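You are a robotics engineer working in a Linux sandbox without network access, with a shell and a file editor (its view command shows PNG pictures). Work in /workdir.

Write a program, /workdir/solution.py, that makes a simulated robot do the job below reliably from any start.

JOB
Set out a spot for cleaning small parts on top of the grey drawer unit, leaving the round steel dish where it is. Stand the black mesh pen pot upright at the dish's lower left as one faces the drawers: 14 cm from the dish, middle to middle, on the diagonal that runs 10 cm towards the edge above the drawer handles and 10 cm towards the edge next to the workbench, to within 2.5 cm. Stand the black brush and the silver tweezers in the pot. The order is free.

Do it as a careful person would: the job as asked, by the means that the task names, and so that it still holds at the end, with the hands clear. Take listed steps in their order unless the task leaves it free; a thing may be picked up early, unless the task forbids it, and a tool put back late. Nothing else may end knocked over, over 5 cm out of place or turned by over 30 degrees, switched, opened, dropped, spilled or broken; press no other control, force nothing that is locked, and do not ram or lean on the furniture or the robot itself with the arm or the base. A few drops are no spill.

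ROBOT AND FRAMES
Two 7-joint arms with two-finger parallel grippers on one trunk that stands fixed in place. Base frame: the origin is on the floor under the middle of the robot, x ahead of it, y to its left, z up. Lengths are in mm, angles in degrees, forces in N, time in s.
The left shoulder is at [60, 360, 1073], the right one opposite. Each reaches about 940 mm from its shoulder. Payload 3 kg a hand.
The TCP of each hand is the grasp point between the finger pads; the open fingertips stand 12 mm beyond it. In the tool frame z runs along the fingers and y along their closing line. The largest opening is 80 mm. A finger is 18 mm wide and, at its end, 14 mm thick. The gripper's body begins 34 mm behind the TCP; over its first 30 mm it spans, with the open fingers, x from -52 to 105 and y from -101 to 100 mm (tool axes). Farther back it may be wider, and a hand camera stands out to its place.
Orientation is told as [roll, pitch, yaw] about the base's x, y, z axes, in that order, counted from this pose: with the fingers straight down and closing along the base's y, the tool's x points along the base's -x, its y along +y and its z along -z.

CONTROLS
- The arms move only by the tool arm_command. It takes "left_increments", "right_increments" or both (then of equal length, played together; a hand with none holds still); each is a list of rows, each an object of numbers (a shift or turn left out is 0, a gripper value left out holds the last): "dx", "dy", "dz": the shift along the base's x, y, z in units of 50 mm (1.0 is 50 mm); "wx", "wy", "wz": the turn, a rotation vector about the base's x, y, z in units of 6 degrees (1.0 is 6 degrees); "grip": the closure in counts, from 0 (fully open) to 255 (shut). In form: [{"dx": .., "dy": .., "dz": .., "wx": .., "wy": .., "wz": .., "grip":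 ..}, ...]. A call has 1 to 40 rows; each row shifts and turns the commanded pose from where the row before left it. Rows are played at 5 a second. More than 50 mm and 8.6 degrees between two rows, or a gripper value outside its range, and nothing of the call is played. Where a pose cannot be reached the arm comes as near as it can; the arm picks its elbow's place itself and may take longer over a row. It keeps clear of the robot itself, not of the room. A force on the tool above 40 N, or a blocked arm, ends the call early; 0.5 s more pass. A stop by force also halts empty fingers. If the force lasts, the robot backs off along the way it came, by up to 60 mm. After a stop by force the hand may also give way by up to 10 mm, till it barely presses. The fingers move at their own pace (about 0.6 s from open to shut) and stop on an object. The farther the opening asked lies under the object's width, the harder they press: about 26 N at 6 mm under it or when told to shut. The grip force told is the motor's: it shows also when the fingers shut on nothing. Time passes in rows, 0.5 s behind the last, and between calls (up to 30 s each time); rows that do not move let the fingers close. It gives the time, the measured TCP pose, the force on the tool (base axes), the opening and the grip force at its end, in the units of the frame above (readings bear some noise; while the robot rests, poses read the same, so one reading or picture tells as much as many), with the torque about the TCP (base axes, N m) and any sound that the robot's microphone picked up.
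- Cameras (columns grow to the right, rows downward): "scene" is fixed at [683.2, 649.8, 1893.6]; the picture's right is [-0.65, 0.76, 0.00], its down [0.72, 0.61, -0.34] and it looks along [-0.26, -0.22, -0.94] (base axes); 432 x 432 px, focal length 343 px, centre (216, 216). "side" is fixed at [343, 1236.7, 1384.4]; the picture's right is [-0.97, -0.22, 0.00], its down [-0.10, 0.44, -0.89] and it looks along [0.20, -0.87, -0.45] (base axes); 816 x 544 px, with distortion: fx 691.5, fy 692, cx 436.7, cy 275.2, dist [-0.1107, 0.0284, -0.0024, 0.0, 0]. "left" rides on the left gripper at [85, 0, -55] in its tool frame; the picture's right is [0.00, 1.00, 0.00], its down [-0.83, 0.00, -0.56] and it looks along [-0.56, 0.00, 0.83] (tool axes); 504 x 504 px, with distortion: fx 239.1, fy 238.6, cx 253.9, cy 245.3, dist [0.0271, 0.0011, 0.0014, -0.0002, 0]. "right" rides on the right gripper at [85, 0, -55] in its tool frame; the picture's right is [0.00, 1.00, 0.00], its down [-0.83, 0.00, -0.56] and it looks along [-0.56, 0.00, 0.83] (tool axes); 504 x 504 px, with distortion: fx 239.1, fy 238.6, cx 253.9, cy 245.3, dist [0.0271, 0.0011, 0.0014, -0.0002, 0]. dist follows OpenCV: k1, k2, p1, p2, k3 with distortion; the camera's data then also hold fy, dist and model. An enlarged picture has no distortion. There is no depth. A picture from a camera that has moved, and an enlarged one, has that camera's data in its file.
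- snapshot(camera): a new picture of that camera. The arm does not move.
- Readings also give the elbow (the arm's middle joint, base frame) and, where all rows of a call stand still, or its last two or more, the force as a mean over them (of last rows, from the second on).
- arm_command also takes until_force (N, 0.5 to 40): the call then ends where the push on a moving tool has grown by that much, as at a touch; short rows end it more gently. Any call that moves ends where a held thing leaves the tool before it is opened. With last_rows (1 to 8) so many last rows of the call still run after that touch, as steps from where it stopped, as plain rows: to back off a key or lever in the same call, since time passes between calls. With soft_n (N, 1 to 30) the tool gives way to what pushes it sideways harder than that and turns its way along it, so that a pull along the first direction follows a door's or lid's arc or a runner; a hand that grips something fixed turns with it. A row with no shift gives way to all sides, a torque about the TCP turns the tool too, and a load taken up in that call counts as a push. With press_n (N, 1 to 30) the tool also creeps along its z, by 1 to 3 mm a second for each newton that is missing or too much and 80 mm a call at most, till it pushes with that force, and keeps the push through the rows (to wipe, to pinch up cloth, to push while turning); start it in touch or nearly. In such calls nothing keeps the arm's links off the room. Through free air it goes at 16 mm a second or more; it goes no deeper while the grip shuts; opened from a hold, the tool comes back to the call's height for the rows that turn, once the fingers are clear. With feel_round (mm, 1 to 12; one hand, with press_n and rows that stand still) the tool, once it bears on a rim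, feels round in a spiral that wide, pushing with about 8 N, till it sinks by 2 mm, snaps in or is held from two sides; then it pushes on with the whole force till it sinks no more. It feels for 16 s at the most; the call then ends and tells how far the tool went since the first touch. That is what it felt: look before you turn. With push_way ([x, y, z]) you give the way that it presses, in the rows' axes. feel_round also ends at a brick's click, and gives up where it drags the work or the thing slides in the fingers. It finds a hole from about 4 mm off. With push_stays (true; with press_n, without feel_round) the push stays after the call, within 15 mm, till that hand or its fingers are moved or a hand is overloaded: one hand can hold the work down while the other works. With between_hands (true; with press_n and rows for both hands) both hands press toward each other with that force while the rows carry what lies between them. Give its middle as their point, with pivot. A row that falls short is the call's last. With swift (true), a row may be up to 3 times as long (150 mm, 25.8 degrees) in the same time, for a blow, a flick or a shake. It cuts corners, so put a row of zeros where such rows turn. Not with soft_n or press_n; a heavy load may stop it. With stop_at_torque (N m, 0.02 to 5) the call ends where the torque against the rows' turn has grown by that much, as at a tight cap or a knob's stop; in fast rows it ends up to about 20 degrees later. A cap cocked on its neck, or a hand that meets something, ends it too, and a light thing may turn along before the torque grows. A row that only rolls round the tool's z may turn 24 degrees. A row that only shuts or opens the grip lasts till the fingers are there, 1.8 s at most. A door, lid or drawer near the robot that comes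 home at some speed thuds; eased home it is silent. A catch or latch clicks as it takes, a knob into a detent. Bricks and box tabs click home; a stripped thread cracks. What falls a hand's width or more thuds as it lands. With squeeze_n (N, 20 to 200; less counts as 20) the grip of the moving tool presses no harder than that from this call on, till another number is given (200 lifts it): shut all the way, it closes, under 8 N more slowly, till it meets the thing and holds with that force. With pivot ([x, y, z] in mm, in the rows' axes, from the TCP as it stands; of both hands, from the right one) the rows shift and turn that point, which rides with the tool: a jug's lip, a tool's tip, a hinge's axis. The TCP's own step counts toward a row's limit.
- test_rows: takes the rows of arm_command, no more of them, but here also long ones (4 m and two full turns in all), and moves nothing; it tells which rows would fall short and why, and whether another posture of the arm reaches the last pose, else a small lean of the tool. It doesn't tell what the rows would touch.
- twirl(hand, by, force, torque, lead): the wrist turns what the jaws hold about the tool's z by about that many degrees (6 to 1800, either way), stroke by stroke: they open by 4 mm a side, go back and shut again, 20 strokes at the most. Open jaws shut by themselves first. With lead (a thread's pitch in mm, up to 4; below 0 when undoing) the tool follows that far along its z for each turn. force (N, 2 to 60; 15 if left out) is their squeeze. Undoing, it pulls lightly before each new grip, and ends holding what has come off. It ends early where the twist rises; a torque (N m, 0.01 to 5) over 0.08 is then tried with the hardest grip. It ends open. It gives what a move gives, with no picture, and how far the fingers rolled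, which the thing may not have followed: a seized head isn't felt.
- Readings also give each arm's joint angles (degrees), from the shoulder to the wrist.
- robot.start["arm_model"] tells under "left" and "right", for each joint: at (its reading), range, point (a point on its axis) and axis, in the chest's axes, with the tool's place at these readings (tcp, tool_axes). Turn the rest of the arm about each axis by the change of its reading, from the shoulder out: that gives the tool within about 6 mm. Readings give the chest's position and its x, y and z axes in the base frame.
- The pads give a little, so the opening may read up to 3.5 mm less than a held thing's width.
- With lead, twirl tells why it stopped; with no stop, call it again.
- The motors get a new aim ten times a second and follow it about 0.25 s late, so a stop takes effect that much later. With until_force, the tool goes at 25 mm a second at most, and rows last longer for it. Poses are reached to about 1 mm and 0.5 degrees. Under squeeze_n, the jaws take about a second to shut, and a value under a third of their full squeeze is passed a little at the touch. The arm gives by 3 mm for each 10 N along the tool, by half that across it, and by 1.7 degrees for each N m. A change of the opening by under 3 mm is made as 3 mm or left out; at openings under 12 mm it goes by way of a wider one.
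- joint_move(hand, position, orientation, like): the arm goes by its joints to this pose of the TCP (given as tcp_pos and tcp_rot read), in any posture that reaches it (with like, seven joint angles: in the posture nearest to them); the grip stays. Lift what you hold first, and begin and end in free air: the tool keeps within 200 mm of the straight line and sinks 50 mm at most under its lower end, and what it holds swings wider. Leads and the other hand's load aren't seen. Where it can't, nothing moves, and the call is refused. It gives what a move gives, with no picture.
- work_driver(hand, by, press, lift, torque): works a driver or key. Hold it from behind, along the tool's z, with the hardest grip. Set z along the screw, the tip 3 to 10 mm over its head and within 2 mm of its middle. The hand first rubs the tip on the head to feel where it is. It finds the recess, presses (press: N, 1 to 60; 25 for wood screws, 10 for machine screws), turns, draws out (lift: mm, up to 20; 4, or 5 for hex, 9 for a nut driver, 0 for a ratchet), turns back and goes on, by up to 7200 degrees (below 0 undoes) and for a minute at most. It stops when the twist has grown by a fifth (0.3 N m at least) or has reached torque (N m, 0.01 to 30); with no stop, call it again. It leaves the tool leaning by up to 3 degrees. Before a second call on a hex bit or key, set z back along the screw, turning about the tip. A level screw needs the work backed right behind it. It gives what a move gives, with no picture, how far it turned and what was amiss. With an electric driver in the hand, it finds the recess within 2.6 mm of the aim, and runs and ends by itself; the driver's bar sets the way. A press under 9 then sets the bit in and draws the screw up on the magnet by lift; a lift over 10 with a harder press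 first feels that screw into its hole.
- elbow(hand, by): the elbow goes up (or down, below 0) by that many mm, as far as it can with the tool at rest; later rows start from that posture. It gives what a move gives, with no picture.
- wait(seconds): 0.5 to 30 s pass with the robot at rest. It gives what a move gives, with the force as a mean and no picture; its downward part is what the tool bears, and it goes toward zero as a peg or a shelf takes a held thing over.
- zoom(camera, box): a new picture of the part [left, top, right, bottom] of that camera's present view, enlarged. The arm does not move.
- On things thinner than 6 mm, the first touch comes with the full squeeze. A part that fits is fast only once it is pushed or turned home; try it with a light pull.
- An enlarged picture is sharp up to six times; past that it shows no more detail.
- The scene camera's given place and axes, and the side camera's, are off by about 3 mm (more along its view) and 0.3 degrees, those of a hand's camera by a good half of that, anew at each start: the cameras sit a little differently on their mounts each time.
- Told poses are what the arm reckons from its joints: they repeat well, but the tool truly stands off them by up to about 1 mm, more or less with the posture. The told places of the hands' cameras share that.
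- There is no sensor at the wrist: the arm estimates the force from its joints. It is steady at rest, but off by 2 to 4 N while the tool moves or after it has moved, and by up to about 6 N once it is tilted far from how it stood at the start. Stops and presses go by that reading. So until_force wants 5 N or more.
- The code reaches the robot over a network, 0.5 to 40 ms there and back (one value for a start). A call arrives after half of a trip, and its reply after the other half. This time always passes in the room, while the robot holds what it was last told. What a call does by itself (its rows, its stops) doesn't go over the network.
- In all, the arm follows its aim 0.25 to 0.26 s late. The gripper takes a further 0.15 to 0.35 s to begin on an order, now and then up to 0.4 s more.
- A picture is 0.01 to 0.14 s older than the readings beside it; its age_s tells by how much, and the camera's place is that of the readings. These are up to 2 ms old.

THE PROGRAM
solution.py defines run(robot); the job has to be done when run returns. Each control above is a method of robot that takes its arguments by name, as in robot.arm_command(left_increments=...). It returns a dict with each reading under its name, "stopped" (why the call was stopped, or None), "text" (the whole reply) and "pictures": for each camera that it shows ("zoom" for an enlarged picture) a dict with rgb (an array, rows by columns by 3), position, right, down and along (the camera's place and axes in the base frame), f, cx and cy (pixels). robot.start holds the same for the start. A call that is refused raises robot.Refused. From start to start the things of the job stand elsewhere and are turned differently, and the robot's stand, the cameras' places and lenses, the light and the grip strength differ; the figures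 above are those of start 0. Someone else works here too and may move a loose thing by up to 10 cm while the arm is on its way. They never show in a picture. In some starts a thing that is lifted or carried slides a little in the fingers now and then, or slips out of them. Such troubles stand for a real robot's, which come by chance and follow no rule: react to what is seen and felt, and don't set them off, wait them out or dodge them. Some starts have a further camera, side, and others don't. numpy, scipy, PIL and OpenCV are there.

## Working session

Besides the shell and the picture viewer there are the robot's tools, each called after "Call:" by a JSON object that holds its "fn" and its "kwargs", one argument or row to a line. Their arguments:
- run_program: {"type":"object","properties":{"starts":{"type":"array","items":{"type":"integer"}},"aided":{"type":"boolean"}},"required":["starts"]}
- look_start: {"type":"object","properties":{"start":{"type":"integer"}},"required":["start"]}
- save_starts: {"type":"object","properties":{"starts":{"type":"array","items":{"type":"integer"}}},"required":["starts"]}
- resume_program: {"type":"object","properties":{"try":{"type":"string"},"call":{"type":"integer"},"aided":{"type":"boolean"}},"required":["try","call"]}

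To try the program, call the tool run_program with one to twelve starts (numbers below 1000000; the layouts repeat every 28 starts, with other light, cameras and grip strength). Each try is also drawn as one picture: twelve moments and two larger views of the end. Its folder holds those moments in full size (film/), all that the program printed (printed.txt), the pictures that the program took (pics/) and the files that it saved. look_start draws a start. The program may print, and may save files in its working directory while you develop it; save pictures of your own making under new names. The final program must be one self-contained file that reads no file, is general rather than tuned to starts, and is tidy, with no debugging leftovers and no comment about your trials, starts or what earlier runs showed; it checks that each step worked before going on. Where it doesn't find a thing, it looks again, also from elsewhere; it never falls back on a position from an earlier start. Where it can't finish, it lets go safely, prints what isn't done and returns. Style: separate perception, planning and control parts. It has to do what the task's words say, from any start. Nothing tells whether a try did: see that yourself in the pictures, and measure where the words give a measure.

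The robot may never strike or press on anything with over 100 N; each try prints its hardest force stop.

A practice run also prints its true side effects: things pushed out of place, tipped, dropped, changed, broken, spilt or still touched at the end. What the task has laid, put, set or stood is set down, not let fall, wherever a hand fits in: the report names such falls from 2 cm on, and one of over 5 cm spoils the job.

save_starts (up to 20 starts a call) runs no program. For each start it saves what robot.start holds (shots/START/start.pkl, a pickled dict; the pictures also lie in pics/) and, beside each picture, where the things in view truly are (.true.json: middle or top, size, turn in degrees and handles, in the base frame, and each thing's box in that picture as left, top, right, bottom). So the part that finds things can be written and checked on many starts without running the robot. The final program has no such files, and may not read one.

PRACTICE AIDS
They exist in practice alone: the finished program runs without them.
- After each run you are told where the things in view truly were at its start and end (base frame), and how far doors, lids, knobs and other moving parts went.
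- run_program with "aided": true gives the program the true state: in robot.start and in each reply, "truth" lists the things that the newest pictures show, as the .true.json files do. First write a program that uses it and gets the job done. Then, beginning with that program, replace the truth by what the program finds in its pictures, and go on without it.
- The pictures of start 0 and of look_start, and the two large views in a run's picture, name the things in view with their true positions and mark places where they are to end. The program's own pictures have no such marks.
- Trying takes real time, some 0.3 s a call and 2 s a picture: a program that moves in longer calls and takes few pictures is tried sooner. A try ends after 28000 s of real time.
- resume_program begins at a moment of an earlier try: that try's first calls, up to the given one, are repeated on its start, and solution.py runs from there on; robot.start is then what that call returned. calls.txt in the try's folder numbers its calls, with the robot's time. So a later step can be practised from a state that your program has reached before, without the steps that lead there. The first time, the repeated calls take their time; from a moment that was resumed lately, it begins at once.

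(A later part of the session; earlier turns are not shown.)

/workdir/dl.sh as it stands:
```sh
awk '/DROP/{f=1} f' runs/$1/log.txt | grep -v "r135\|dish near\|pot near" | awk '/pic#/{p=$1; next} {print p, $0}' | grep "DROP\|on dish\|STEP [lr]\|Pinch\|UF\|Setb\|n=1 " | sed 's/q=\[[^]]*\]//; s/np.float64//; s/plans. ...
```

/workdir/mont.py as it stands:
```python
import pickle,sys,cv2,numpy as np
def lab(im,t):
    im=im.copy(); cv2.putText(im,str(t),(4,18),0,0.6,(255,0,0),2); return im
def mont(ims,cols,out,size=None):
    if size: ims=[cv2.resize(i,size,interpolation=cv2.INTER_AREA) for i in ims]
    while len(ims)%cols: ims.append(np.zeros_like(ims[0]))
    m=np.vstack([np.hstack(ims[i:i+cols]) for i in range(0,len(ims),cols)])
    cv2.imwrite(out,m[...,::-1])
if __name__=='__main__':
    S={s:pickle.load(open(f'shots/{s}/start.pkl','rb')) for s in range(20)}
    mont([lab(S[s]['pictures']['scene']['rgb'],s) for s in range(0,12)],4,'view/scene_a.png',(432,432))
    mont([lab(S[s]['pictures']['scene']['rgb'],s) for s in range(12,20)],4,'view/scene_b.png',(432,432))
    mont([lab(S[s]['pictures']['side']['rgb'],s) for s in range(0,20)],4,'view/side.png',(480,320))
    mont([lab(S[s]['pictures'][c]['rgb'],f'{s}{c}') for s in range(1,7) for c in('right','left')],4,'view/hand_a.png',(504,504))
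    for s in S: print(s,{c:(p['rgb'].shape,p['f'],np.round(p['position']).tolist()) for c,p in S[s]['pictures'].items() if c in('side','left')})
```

```bash
cd /workdir && grep -vE "s=0\.[0-3]" runs/023_start62/log.txt | awk '/pic#/{p=$1; next} {print p, $0; p=""}' | cut -c1-215 | sed 's/ q=\[[^]]*\]//; s/np.float64//g' | head -150
```

```text
 extra error [-5. 21.  0.]
    top: c=[693.2, -138.7] h=135.0 s=0.73
  plans S0 4 [('l', 0.19), ('l', 0.25), ('l', 0.67), ('l', 0.73)] -> ([0], None) cpu 1.7
  t=4.6 l n=13  pose=[329.4, 380.2, 1179.4, -0.0, 0.0, 0.0] F=[1.4, 0.5, -0.2] open=80.0  
  plans S1 5 [('r', 0.07), ('r', 0.18), ('r', 0.54), ('r', 0.55)] -> ([0], None) cpu 1.7
  t=6.6 r n=7  pose=[330.0, -380.9, 1180.3, -0.0, 0.0, 0.0] F=[-0.2, 1.6, 1.0] open=80.0  
pic#2    top: c=[688.8, -126.9] h=134.6 s=0.68
  STEP survey []
pic#3    dish near [689.0, -127.0] r400: [691.3, -175.9] s=0.53
pic#4    dish near [691.0, -176.0] r30: [690.3, -175.9] s=0.62
    pot near [689.0, -127.0] r400: [487.7, -97.6] s=0.78
pic#5    pot near [488.0, -98.0] r30: [487.7, -97.6] s=0.77
pic#9    brush near [689.0, -127.0] r135: c=[830.7, -304.9] h=81.4 s=0.49
pic#10    brush near [831.0, -305.0] r30: c=[830.8, -305.0] h=82.2 s=0.78
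    tweezers near [549.0, 16.0] r135: c=[591.0, 158.3] h=170.9 s=0.50
pic#11    tweezers near [591.0, 158.0] r30: c=[591.5, 158.7] h=-9.7 s=0.72
  STEP align_cameras []
  plans S2 48 [('r', 0.2), ('r', 0.2), ('r', 0.2), ('r', 0.21)] -> ([0], None) cpu 7.6
  t=15.4 r n=10  pose=[541.3, -97.0, 1013.1, 0.2, -0.1, 25.1] F=[-0.9, 1.4, 1.4] open=80.0  
pic#12    pot near [488.0, -98.0] r30: [492.1, -112.4] s=1.00
  STEP survey []
  plans S3 4 [('r', 0.2), ('r', 0.25), ('r', 0.67), ('r', 0.73)] -> ([0], None) cpu 7.7
  t=18.0 r n=10  pose=[329.6, -379.6, 1179.9, -0.1, 0.1, -0.0] F=[-1.7, 1.1, 2.0] open=80.0  
pic#13    dish near [695.0, -191.0] r30: [694.7, -190.7] s=0.62
pic#14    pot near [492.0, -112.0] r30: [491.6, -112.4] s=0.77
    mouth change 0
pic#15    brush near [835.0, -320.0] r30: c=[835.1, -319.9] h=82.2 s=0.78
pic#16    tweezers near [596.0, 144.0] r30: c=[594.3, 144.2] h=-9.7 s=0.73
  plans S4 2 [('r', 3.76), ('r', 4.33)] -> ([0], Pinch(along=(112.0), pitch=0.0, flipped=True, opening=36.0, tilt=0.0)) cpu 10.3
  STEP lay_handier ['brush', '']
  t=25.1 r n=18  pose=[841.1, -271.6, 889.1, 82.1, 0.0, 0.0] F=[-0.9, 0.4, 1.4] open=36.5  
pic#17    brush near [835.0, -320.0] r30: c=[836.4, -314.9] h=82.3 s=0.80
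  t=26.4 r n=3  pose=[842.1, -271.0, 836.3, 82.1, 0.0, 0.0] F=[-1.0, 0.6, 1.4] open=36.5  
pic#18    brush near [836.0, -320.0] r30: c=[837.0, -312.2] h=82.6 s=0.83
  t=29.4 r n=12 UF pose=[842.5, -271.2, 813.2, 82.6, 0.0, 0.0] F=[-1.9, 0.3, 1.9] open=36.5  
pic#19    brush near [836.0, -320.0] r30: c=[836.5, -310.7] h=82.8 s=0.82
  t=30.9 r n=1  pose=[842.6, -271.2, 813.3, 82.6, 0.0, 0.0] F=[-1.8, 0.4, 2.0] open=9.8  
  plans S5 151 [('r', 2.08), ('r', 2.19), ('r', 2.32), ('r', 2.35)] -> ([0], None) cpu 11.4
  t=32.8 r n=3  pose=[842.7, -271.4, 837.7, 82.6, 0.0, 0.0] F=[-1.8, 0.0, -0.3] open=9.8  
  t=35.9 r n=13  pose=[734.8, -329.1, 826.3, 30.2, 0.1, -0.2] F=[-1.5, 1.2, 2.4] open=9.8  
  t=37.8 r n=7 UF pose=[734.1, -330.5, 813.7, 29.8, 0.1, -0.1] F=[-0.5, 1.9, 1.2] open=9.8  
  t=38.9 r n=1  pose=[734.1, -330.6, 813.7, 29.8, 0.1, -0.1] F=[-0.6, 1.8, 1.3] open=23.8  
  t=40.1 r n=3  pose=[734.0, -330.6, 873.9, 29.8, 0.1, -0.1] F=[-0.2, -0.5, -0.9] open=23.8  
  STEP survey []
  plans S6 4 [('r', 0.31), ('r', 0.36), ('r', 0.78), ('r', 0.84)] -> ([0], None) cpu 11.5
  t=44.0 r n=17  pose=[329.3, -379.3, 1180.1, 0.0, -0.3, 0.1] F=[-0.2, 1.5, 0.3] open=23.8  
pic#20    dish near [695.0, -191.0] r30: [694.7, -190.7] s=0.62
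pic#21    pot near [492.0, -112.0] r30: [491.6, -112.4] s=0.82
    mouth change 0
pic#22    brush near [692.0, -354.0] r30: c=[695.7, -355.0] h=29.9 s=0.82
pic#23    tweezers near [594.0, 144.0] r30: c=[594.2, 144.2] h=-9.7 s=0.73
  STEP move_pot [[696.0, -49.0]]
  plans S7 4 [('r', 0.22), ('r', 0.22), ('l', 0.3), ('l', 0.3)] -> ([0], RimGrip(around=(300.0), depth=16.0, flipped=True, opening=30.0)) cpu 13.7
  t=49.2 r n=11  pose=[510.6, -145.6, 956.4, 30.0, 0.0, 0.0] F=[-1.5, 2.6, 1.1] open=29.8  
pic#24    pot near [492.0, -112.0] r30: [490.6, -113.4] s=0.92
  t=50.2 r n=2  pose=[508.9, -146.3, 917.9, 30.0, 0.0, -0.1] F=[-1.8, 0.8, 1.8] open=29.8  
pic#25    pot near [491.0, -113.0] r30: [490.2, -113.1] s=0.85
  t=54.4 r n=18 UF pose=[509.5, -146.4, 881.8, 30.0, 0.0, 0.0] F=[-2.1, 1.1, 1.3] open=29.8  
pic#26    pot near [490.0, -113.0] r30: [490.1, -114.9] s=0.94
  t=55.5 r n=1  pose=[509.3, -146.4, 881.8, 30.0, 0.0, 0.0] F=[-2.2, 0.8, 1.2] open=3.2  
pic#27    dish near [694.0, -192.0] r110: [697.7, -190.0] s=0.40
  plans S8 6 [('r', 0.11), ('r', 0.23), ('r', 0.26), ('r', 0.33)] -> ([0], None) cpu 14.0
  t=56.5 r n=1  pose=[509.4, -146.7, 893.2, 30.0, -0.1, 0.0] F=[-1.7, 1.4, -3.0] open=3.2  
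  t=59.0 r n=10  pose=[714.1, -83.7, 893.4, 29.9, 0.4, 0.1] F=[-2.9, 1.7, 0.2] open=3.2  
  t=61.0 r n=7 UF pose=[714.2, -83.3, 881.8, 30.0, 0.0, 0.1] F=[-0.9, 1.8, 3.1] open=3.2  
  t=62.1 r n=1  pose=[714.2, -83.3, 880.6, 30.0, 0.0, 0.1] F=[-0.8, 1.7, 1.2] open=24.2  
  t=63.2 r n=3  pose=[714.0, -83.3, 950.3, 30.0, 0.0, 0.1] F=[-0.5, 1.6, 1.3] open=24.2  
  STEP survey []
  plans S9 4 [('r', 0.23), ('r', 0.27), ('r', 0.7), ('r', 0.75)] -> ([0], None) cpu 14.0
  t=66.8 r n=15  pose=[329.5, -379.9, 1180.4, 0.2, -0.4, -0.2] F=[0.1, 1.0, 0.6] open=24.2  
pic#28    dish near [694.0, -192.0] r30: [693.7, -191.7] s=0.63
pic#29    pot near [695.0, -50.0] r30: [694.8, -53.3] s=0.80
    mouth change 2468
pic#30    brush near [695.0, -356.0] r30: c=[694.8, -355.9] h=30.2 s=0.82
pic#31    tweezers near [593.0, 143.0] r30: c=[593.5, 143.2] h=-9.7 s=0.73
  plans S10 4 [('r', 0.43), ('r', 0.68), ('l', 0.98), ('l', 1.14)] -> ([0], Pinch(along=16.0, pitch=35.0, flipped=False, opening=36.0, tilt=0.0)) cpu 17.0
  STEP stand_in_pot ['tweezers', '']
  t=75.8 r n=27  pose=[550.4, 151.3, 892.5, 170.3, 0.2, 35.2] F=[-1.0, 3.0, 2.6] open=36.2  
pic#32    tweezers near [594.0, 143.0] r30: c=[592.0, 143.8] h=-9.6 s=0.79
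  t=77.5 r n=3  pose=[548.6, 151.1, 838.5, 170.3, 0.2, 35.2] F=[-3.4, 1.5, 1.8] open=36.2  
pic#33 Setback: the tweezers is no longer where it was
  STEP survey []
  plans S11 8 [('r', 0.4), ('r', 0.67), ('r', 0.88), ('r', 1.15)] -> ([0], None) cpu 18.0
  t=84.4 r n=29  pose=[330.0, -379.9, 1180.6, -0.2, 0.2, -0.3] F=[-1.9, 0.6, 0.8] open=36.2  
pic#34    dish near [694.0, -192.0] r30: [693.7, -191.7] s=0.63
pic#35    pot near [695.0, -53.0] r30: [694.8, -53.3] s=0.80
    mouth change 0
pic#36    brush near [695.0, -356.0] r30: c=[694.5, -356.2] h=30.0 s=0.82
pic#38    tweezers near [552.0, -0.0] r135: c=[571.3, 81.5] h=8.9 s=0.81
pic#39    tweezers near [571.0, 82.0] r30: c=[572.3, 81.6] h=8.9 s=0.82
  plans S12 4 [('l', 0.44), ('l', 0.68), ('r', 0.48), ('r', 0.71)] -> ([0], Pinch(along=16.0, pitch=35.0, flipped=False, opening=36.0, tilt=0.0)) cpu 22.1
  STEP stand_in_pot ['tweezers', '']
  t=94.5 l n=27  pose=[528.8, 75.1, 891.1, -171.2, 0.0, 35.1] F=[2.8, -1.3, 1.7] open=35.8  
pic#40    tweezers near [572.0, 82.0] r30: c=[570.2, 82.0] h=9.0 s=0.91
  t=96.1 l n=3  pose=[526.9, 75.3, 838.7, -171.2, 0.0, 35.0] F=[2.6, -1.7, 2.9] open=35.8  
pic#41    tweezers near [570.0, 82.0] r30: c=[570.4, 82.0] h=9.1 s=0.90
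  t=99.3 l n=11 UF pose=[527.3, 74.9, 816.3, -170.6, -0.1, 34.9] F=[3.2, -1.7, 3.3] open=35.8  
pic#42    tweezers near [570.0, 82.0] r30: c=[569.5, 82.2] h=9.2 s=0.90
  t=100.9 l n=1  pose=[527.3, 74.8, 816.6, -170.6, -0.1, 34.9] F=[3.3, -1.8, 3.3] open=2.5  
  plans S13 51 [('l', 0.97), ('l', 0.97), ('l', 0.98), ('l', 1.06)] -> ([0], None) cpu 24.0
  t=102.6 l n=3  pose=[526.8, 75.0, 841.8, -170.6, -0.1, 34.9] F=[1.6, -1.4, 1.6] open=2.5  
  t=107.5 l n=24  pose=[690.7, -63.1, 1035.1, -92.3, -0.2, -34.7] F=[0.3, -0.2, 1.5] open=0.0 STOP stopped in row 22 (left hand): the held thing left the tool 
 Setback: the left hand did not arrive (stopped in row 22 (left hand): the held thing left the tool; the commanded pose is now the measured one)
  t=108.8 l n=1  pose=[690.5, -63.1, 1035.1, -92.3, -0.2, -34.7] F=[0.3, -0.2, 1.5] open=24.0  
  t=109.9 l n=2  pose=[690.2, -63.1, 1085.4, -92.3, -0.2, -34.7] F=[0.7, -0.9, 1.1] open=24.0  
  STEP survey []
  plans S14 8 [('l', 0.73), ('l', 1.0), ('l', 1.24), ('l', 1.5)] -> ([0], None) cpu 24.1
  t=113.7 l n=16  pose=[330.6, 379.0, 1179.1, -0.0, -0.1, -0.3] F=[2.1, -0.3, 2.1] open=24.0  
pic#43    dish near [694.0, -192.0] r30: [693.7, -191.7] s=0.63
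pic#44    pot near [695.0, -53.0] r30: [694.8, -53.3] s=0.79
    mouth change 0
pic#45    brush near [694.0, -356.0] r30: c=[694.7, -355.9] h=30.3 s=0.82
pic#56    tweezers on dish: c=[626.3, -195.7] h=-100.0 s=0.64
  plans S15 0 [] -> None cpu 40.5
  plans S16 4 [('r', 1.76), ('r', 1.79), ('l', 3.08), ('l', 3.17)] -> ([0], Pinch(along=(49.0), pitch=0.0, flipped=False, opening=36.0, tilt=0.0)) cpu 43.1
  STEP lay_handier ['tweezers', '']
  t=136.5 r n=15  pose=[627.6, -186.0, 904.7, 79.9, -0.1, -0.2] F=[-1.2, 0.7, 1.2] open=36.2  
pic#57  t=137.4 r n=2  pose=[629.0, -183.9, 862.9, 80.0, 0.0, 0.0] F=[0.5, 0.6, 1.5] open=36.2  
pic#58  t=141.6 r n=18 UF pose=[628.6, -185.2, 828.5, 80.0, 0.0, 0.0] F=[-1.6, 2.4, 1.2] open=36.2  
pic#59  t=142.8 r n=1  pose=[629.4, -184.4, 831.2, 80.3, -1.0, -0.2] F=[-1.9, 4.0, 5.3] open=8.5  
  plans S17 113 [('r', 0.83), ('r', 0.94), ('r', 0.98), ('r', 1.04)] -> ([0], None) cpu 43.9
  t=144.6 r n=3  pose=[629.6, -186.3, 855.8, 80.1, -1.0, -0.2] F=[2.5, 0.4, 2.8] open=4.5  
  t=147.8 r n=13  pose=[510.2, -95.5, 831.1, 120.0, -0.3, 0.2] F=[-5.5, -5.0, 19.5] open=9.0  
  t=148.9 r n=9 UF pose=[511.0, -94.4, 834.8, 119.9, -0.9, 0.0] F=[-2.0, -0.5, 10.8] open=7.8 STOP stopped in row 3 (right hand): TOUCH 
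  t=150.5 r n=11 UF pose=[511.5, -94.3, 835.9, 120.2, -1.7, 0.1] F=[-0.5, 0.5, 8.7] open=7.5 STOP stopped in row 6 (right hand): TOUCH 
  t=152.3 r n=11 UF pose=[511.4, -94.3, 835.4, 120.3, -1.5, 0.0] F=[-4.8, -0.2, 11.9] open=7.5 STOP stopped in row 6 (right hand): TOUCH 
  t=154.3 r n=1  pose=[512.4, -93.4, 838.7, 120.0, -2.6, 0.1] F=[-1.9, 1.2, 0.7] open=23.8  ["right hand out of reach, approached as far as the arm can: row 1 (row 1: the arm can't ta
  t=155.4 r n=3  pose=[510.2, -95.7, 890.4, 120.1, -2.6, 0.1] F=[0.5, 1.6, 0.8] open=23.8  
  STEP survey []
  plans S18 8 [('r', 0.26), ('r', 0.34), ('r', 0.74), ('r', 0.82)] -> ([0], None) cpu 43.9
  t=160.4 r n=22  pose=[330.0, -379.9, 1179.0, -0.0, 0.0, -0.1] F=[-0.9, 2.7, 1.6] open=23.8  
pic#61    dish near [692.0, -143.0] r400: [561.6, -63.4] s=0.70
pic#62    dish near [562.0, -63.0] r30: [561.6, -62.4] s=0.80
pic#63    pot near [695.0, -53.0] r30: [694.8, -53.3] s=0.79
    mouth change 0
pic#64    brush near [695.0, -356.0] r30: c=[694.8, -356.0] h=30.0 s=0.82
pic#75  plans S19 48 [('r', 0.18), ('r', 0.18), ('r', 0.19), ('r', 0.2)] -> ([0], None) cpu 61.8
  t=181.2 r n=10  pose=[540.8, -99.9, 1014.3, 30.1, -0.2, 25.0] F=[-1.6, 2.0, 1.4] open=23.8  
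pic#76  plans S20 8 [('r', 0.18), ('r', 0.28), ('r', 0.66), ('r', 0.76)] -> ([0], None) cpu 64.7
  t=186.8 r n=10  pose=[330.1, -379.6, 1180.5, 0.2, 0.4, 0.0] F=[-2.2, 3.7, -0.5] open=23.8  
  plans S21 48 [('l', 0.3), ('l', 0.31), ('l', 0.32), ('l', 0.32)] -> ([0], None) cpu 65.0
  t=190.4 l n=13  pose=[705.9, 101.4, 1013.8, 60.2, 0.0, 24.9] F=[1.3, 1.9, 1.9] open=24.0  
pic#77  plans S22 8 [('l', 0.3), ('l', 0.42), ('l', 0.77), ('l', 0.9)] -> ([0], None) cpu 67.8
  t=196.3 l n=13  pose=[330.0, 380.5, 1179.9, -0.4, 0.2, 0.1] F=[3.0, -0.6, 2.7] open=24.0  
  plans S23 24 [('r', 0.25), ('r', 0.25), ('r', 0.27), ('r', 0.31)] -> ([0], None) cpu 68.0
  t=199.9 r n=13  pose=[690.4, -272.5, 1014.5, 90.2, -0.4, 25.1] F=[-0.4, 1.3, 0.5] open=23.8  
pic#78  plans S24 8 [('r', 0.25), ('r', 0.36), ('r', 0.73), ('r', 0.84)] -> ([0], None) cpu 70.7
  t=205.7 r n=13  pose=[330.4, -380.6, 1179.8, -0.2, 0.1, -0.5] F=[-1.7, 1.5, 1.8] open=23.8  
  plans S25 8 [('r', 0.4), ('r', 0.42), ('r', 0.57), ('r', 0.61)] -> ([0], None) cpu 71.0
  t=210.9 r n=22  pose=[830.4, -118.7, 1014.1, 150.1, 0.2, 25.2] F=[-1.6, 1.6, 0.7] open=23.8  
```

View /workdir/runs/023_start62/film.png

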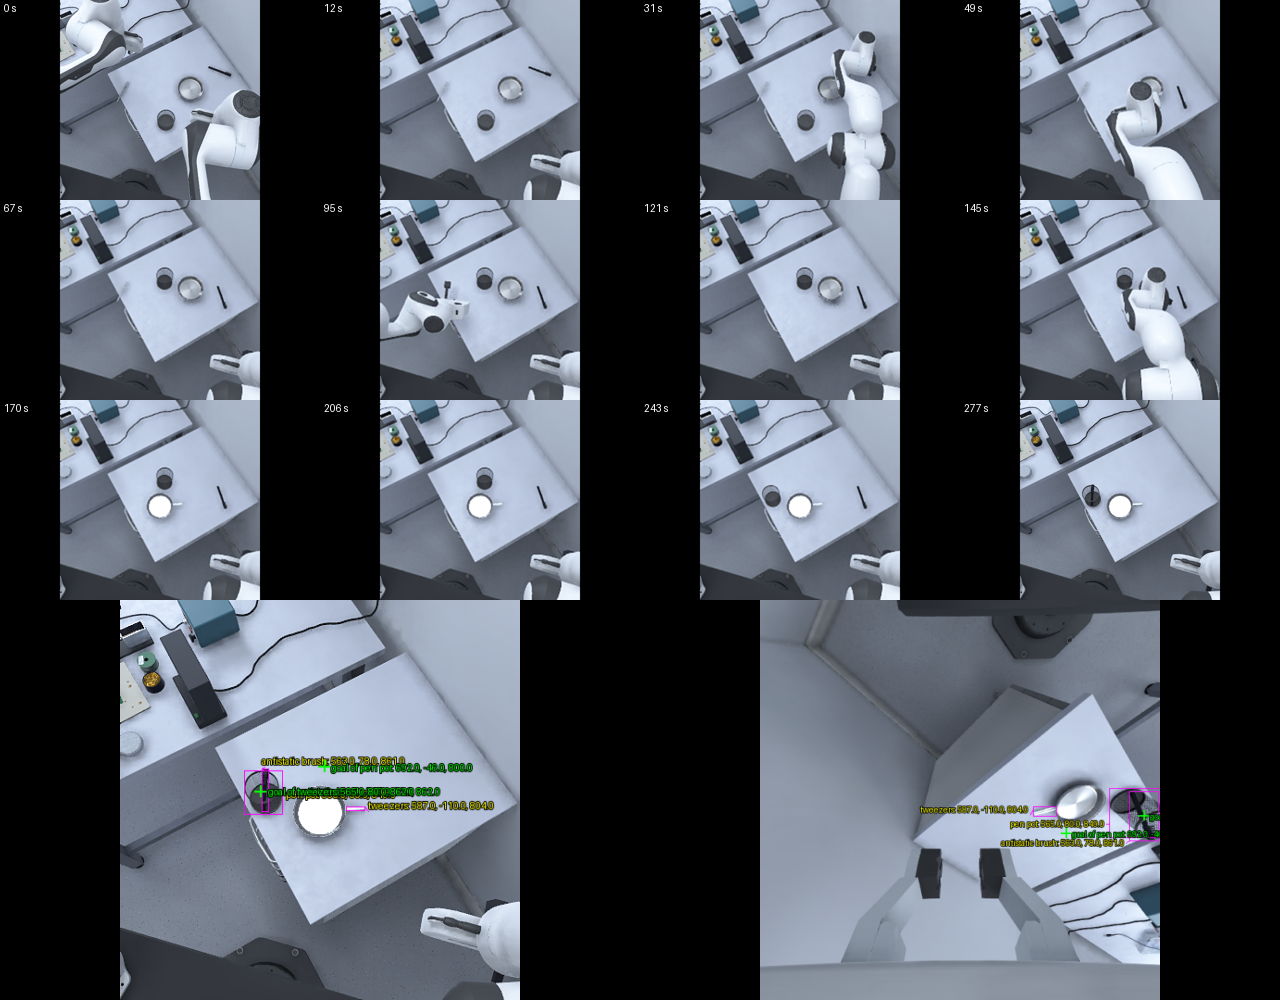

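```bash
cd /workdir && cat sh2.py && python sh2.py 023_start62 56 57 58 59 && grep -n "tweezers near" runs/023_start62/log.txt | sed -n 18,34p
```

```text
import sys,cv2,numpy as np,recs,functools
from mont import mont,lab
load=functools.cache(recs.load); ims=[]
for a in sys.argv[1:]:
    if '_' in a: run=a; continue
    ims.append((f'{run[9:]}#{a}',load(run)['recs'][int(a)]['pic']['rgb']))
S=480 if len(ims)<=6 else 370
mont([lab(cv2.resize(im,(S,S),interpolation=cv2.INTER_AREA),n) for n,im in ims],min(len(ims),3 if len(ims)<=6 else 4),'view/a.png')
173:   tweezers near [692.0, -143.0] r135: c=[631.8, -199.3] h=-97.8 s=0.31
175:   tweezers near [817.0, -20.0] r135: c=[871.9, 45.5] h=134.4 s=0.19
177:   tweezers near [568.0, -266.0] r135: c=[632.3, -198.8] h=-98.4 s=0.30
179:   tweezers near [833.0, -285.0] r135: c=[718.4, -359.4] h=30.5 s=0.21
181:   tweezers near [957.0, -162.0] r135: c=[1020.4, -104.7] h=135.3 s=0.20
183:   tweezers near [708.0, -408.0] r135: c=[624.6, -251.2] h=81.8 s=0.24
219:   tweezers near [516.0, -106.0] r30: c=[545.4, -122.9] h=164.1 s=0.15
221:   tweezers near [552.0, -0.0] r135: c=[590.6, -118.3] h=108.0 s=0.26
223:   tweezers near [677.0, 123.0] r135: c=[723.7, 193.6] h=135.4 s=0.21
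225:   tweezers near [427.0, -123.0] r135: c=[582.3, -121.1] h=112.6 s=0.20
227:   tweezers near [692.0, -143.0] r135: c=[588.4, -118.9] h=110.9 s=0.26
229:   tweezers near [817.0, -20.0] r135: c=[931.0, -15.2] h=134.7 s=0.19
231:   tweezers near [568.0, -266.0] r135: c=[592.7, -125.0] h=107.9 s=0.26
233:   tweezers near [833.0, -285.0] r135: c=[718.3, -359.4] h=30.2 s=0.21
235:   tweezers near [957.0, -162.0] r135: c=[1001.6, -85.8] h=135.2 s=0.19
237:   tweezers near [708.0, -408.0] r135: c=[719.0, -359.9] h=31.3 s=0.21
243:   tweezers near [494.0, -127.0] r190: c=[347.3, -64.6] h=45.2 s=0.26
```

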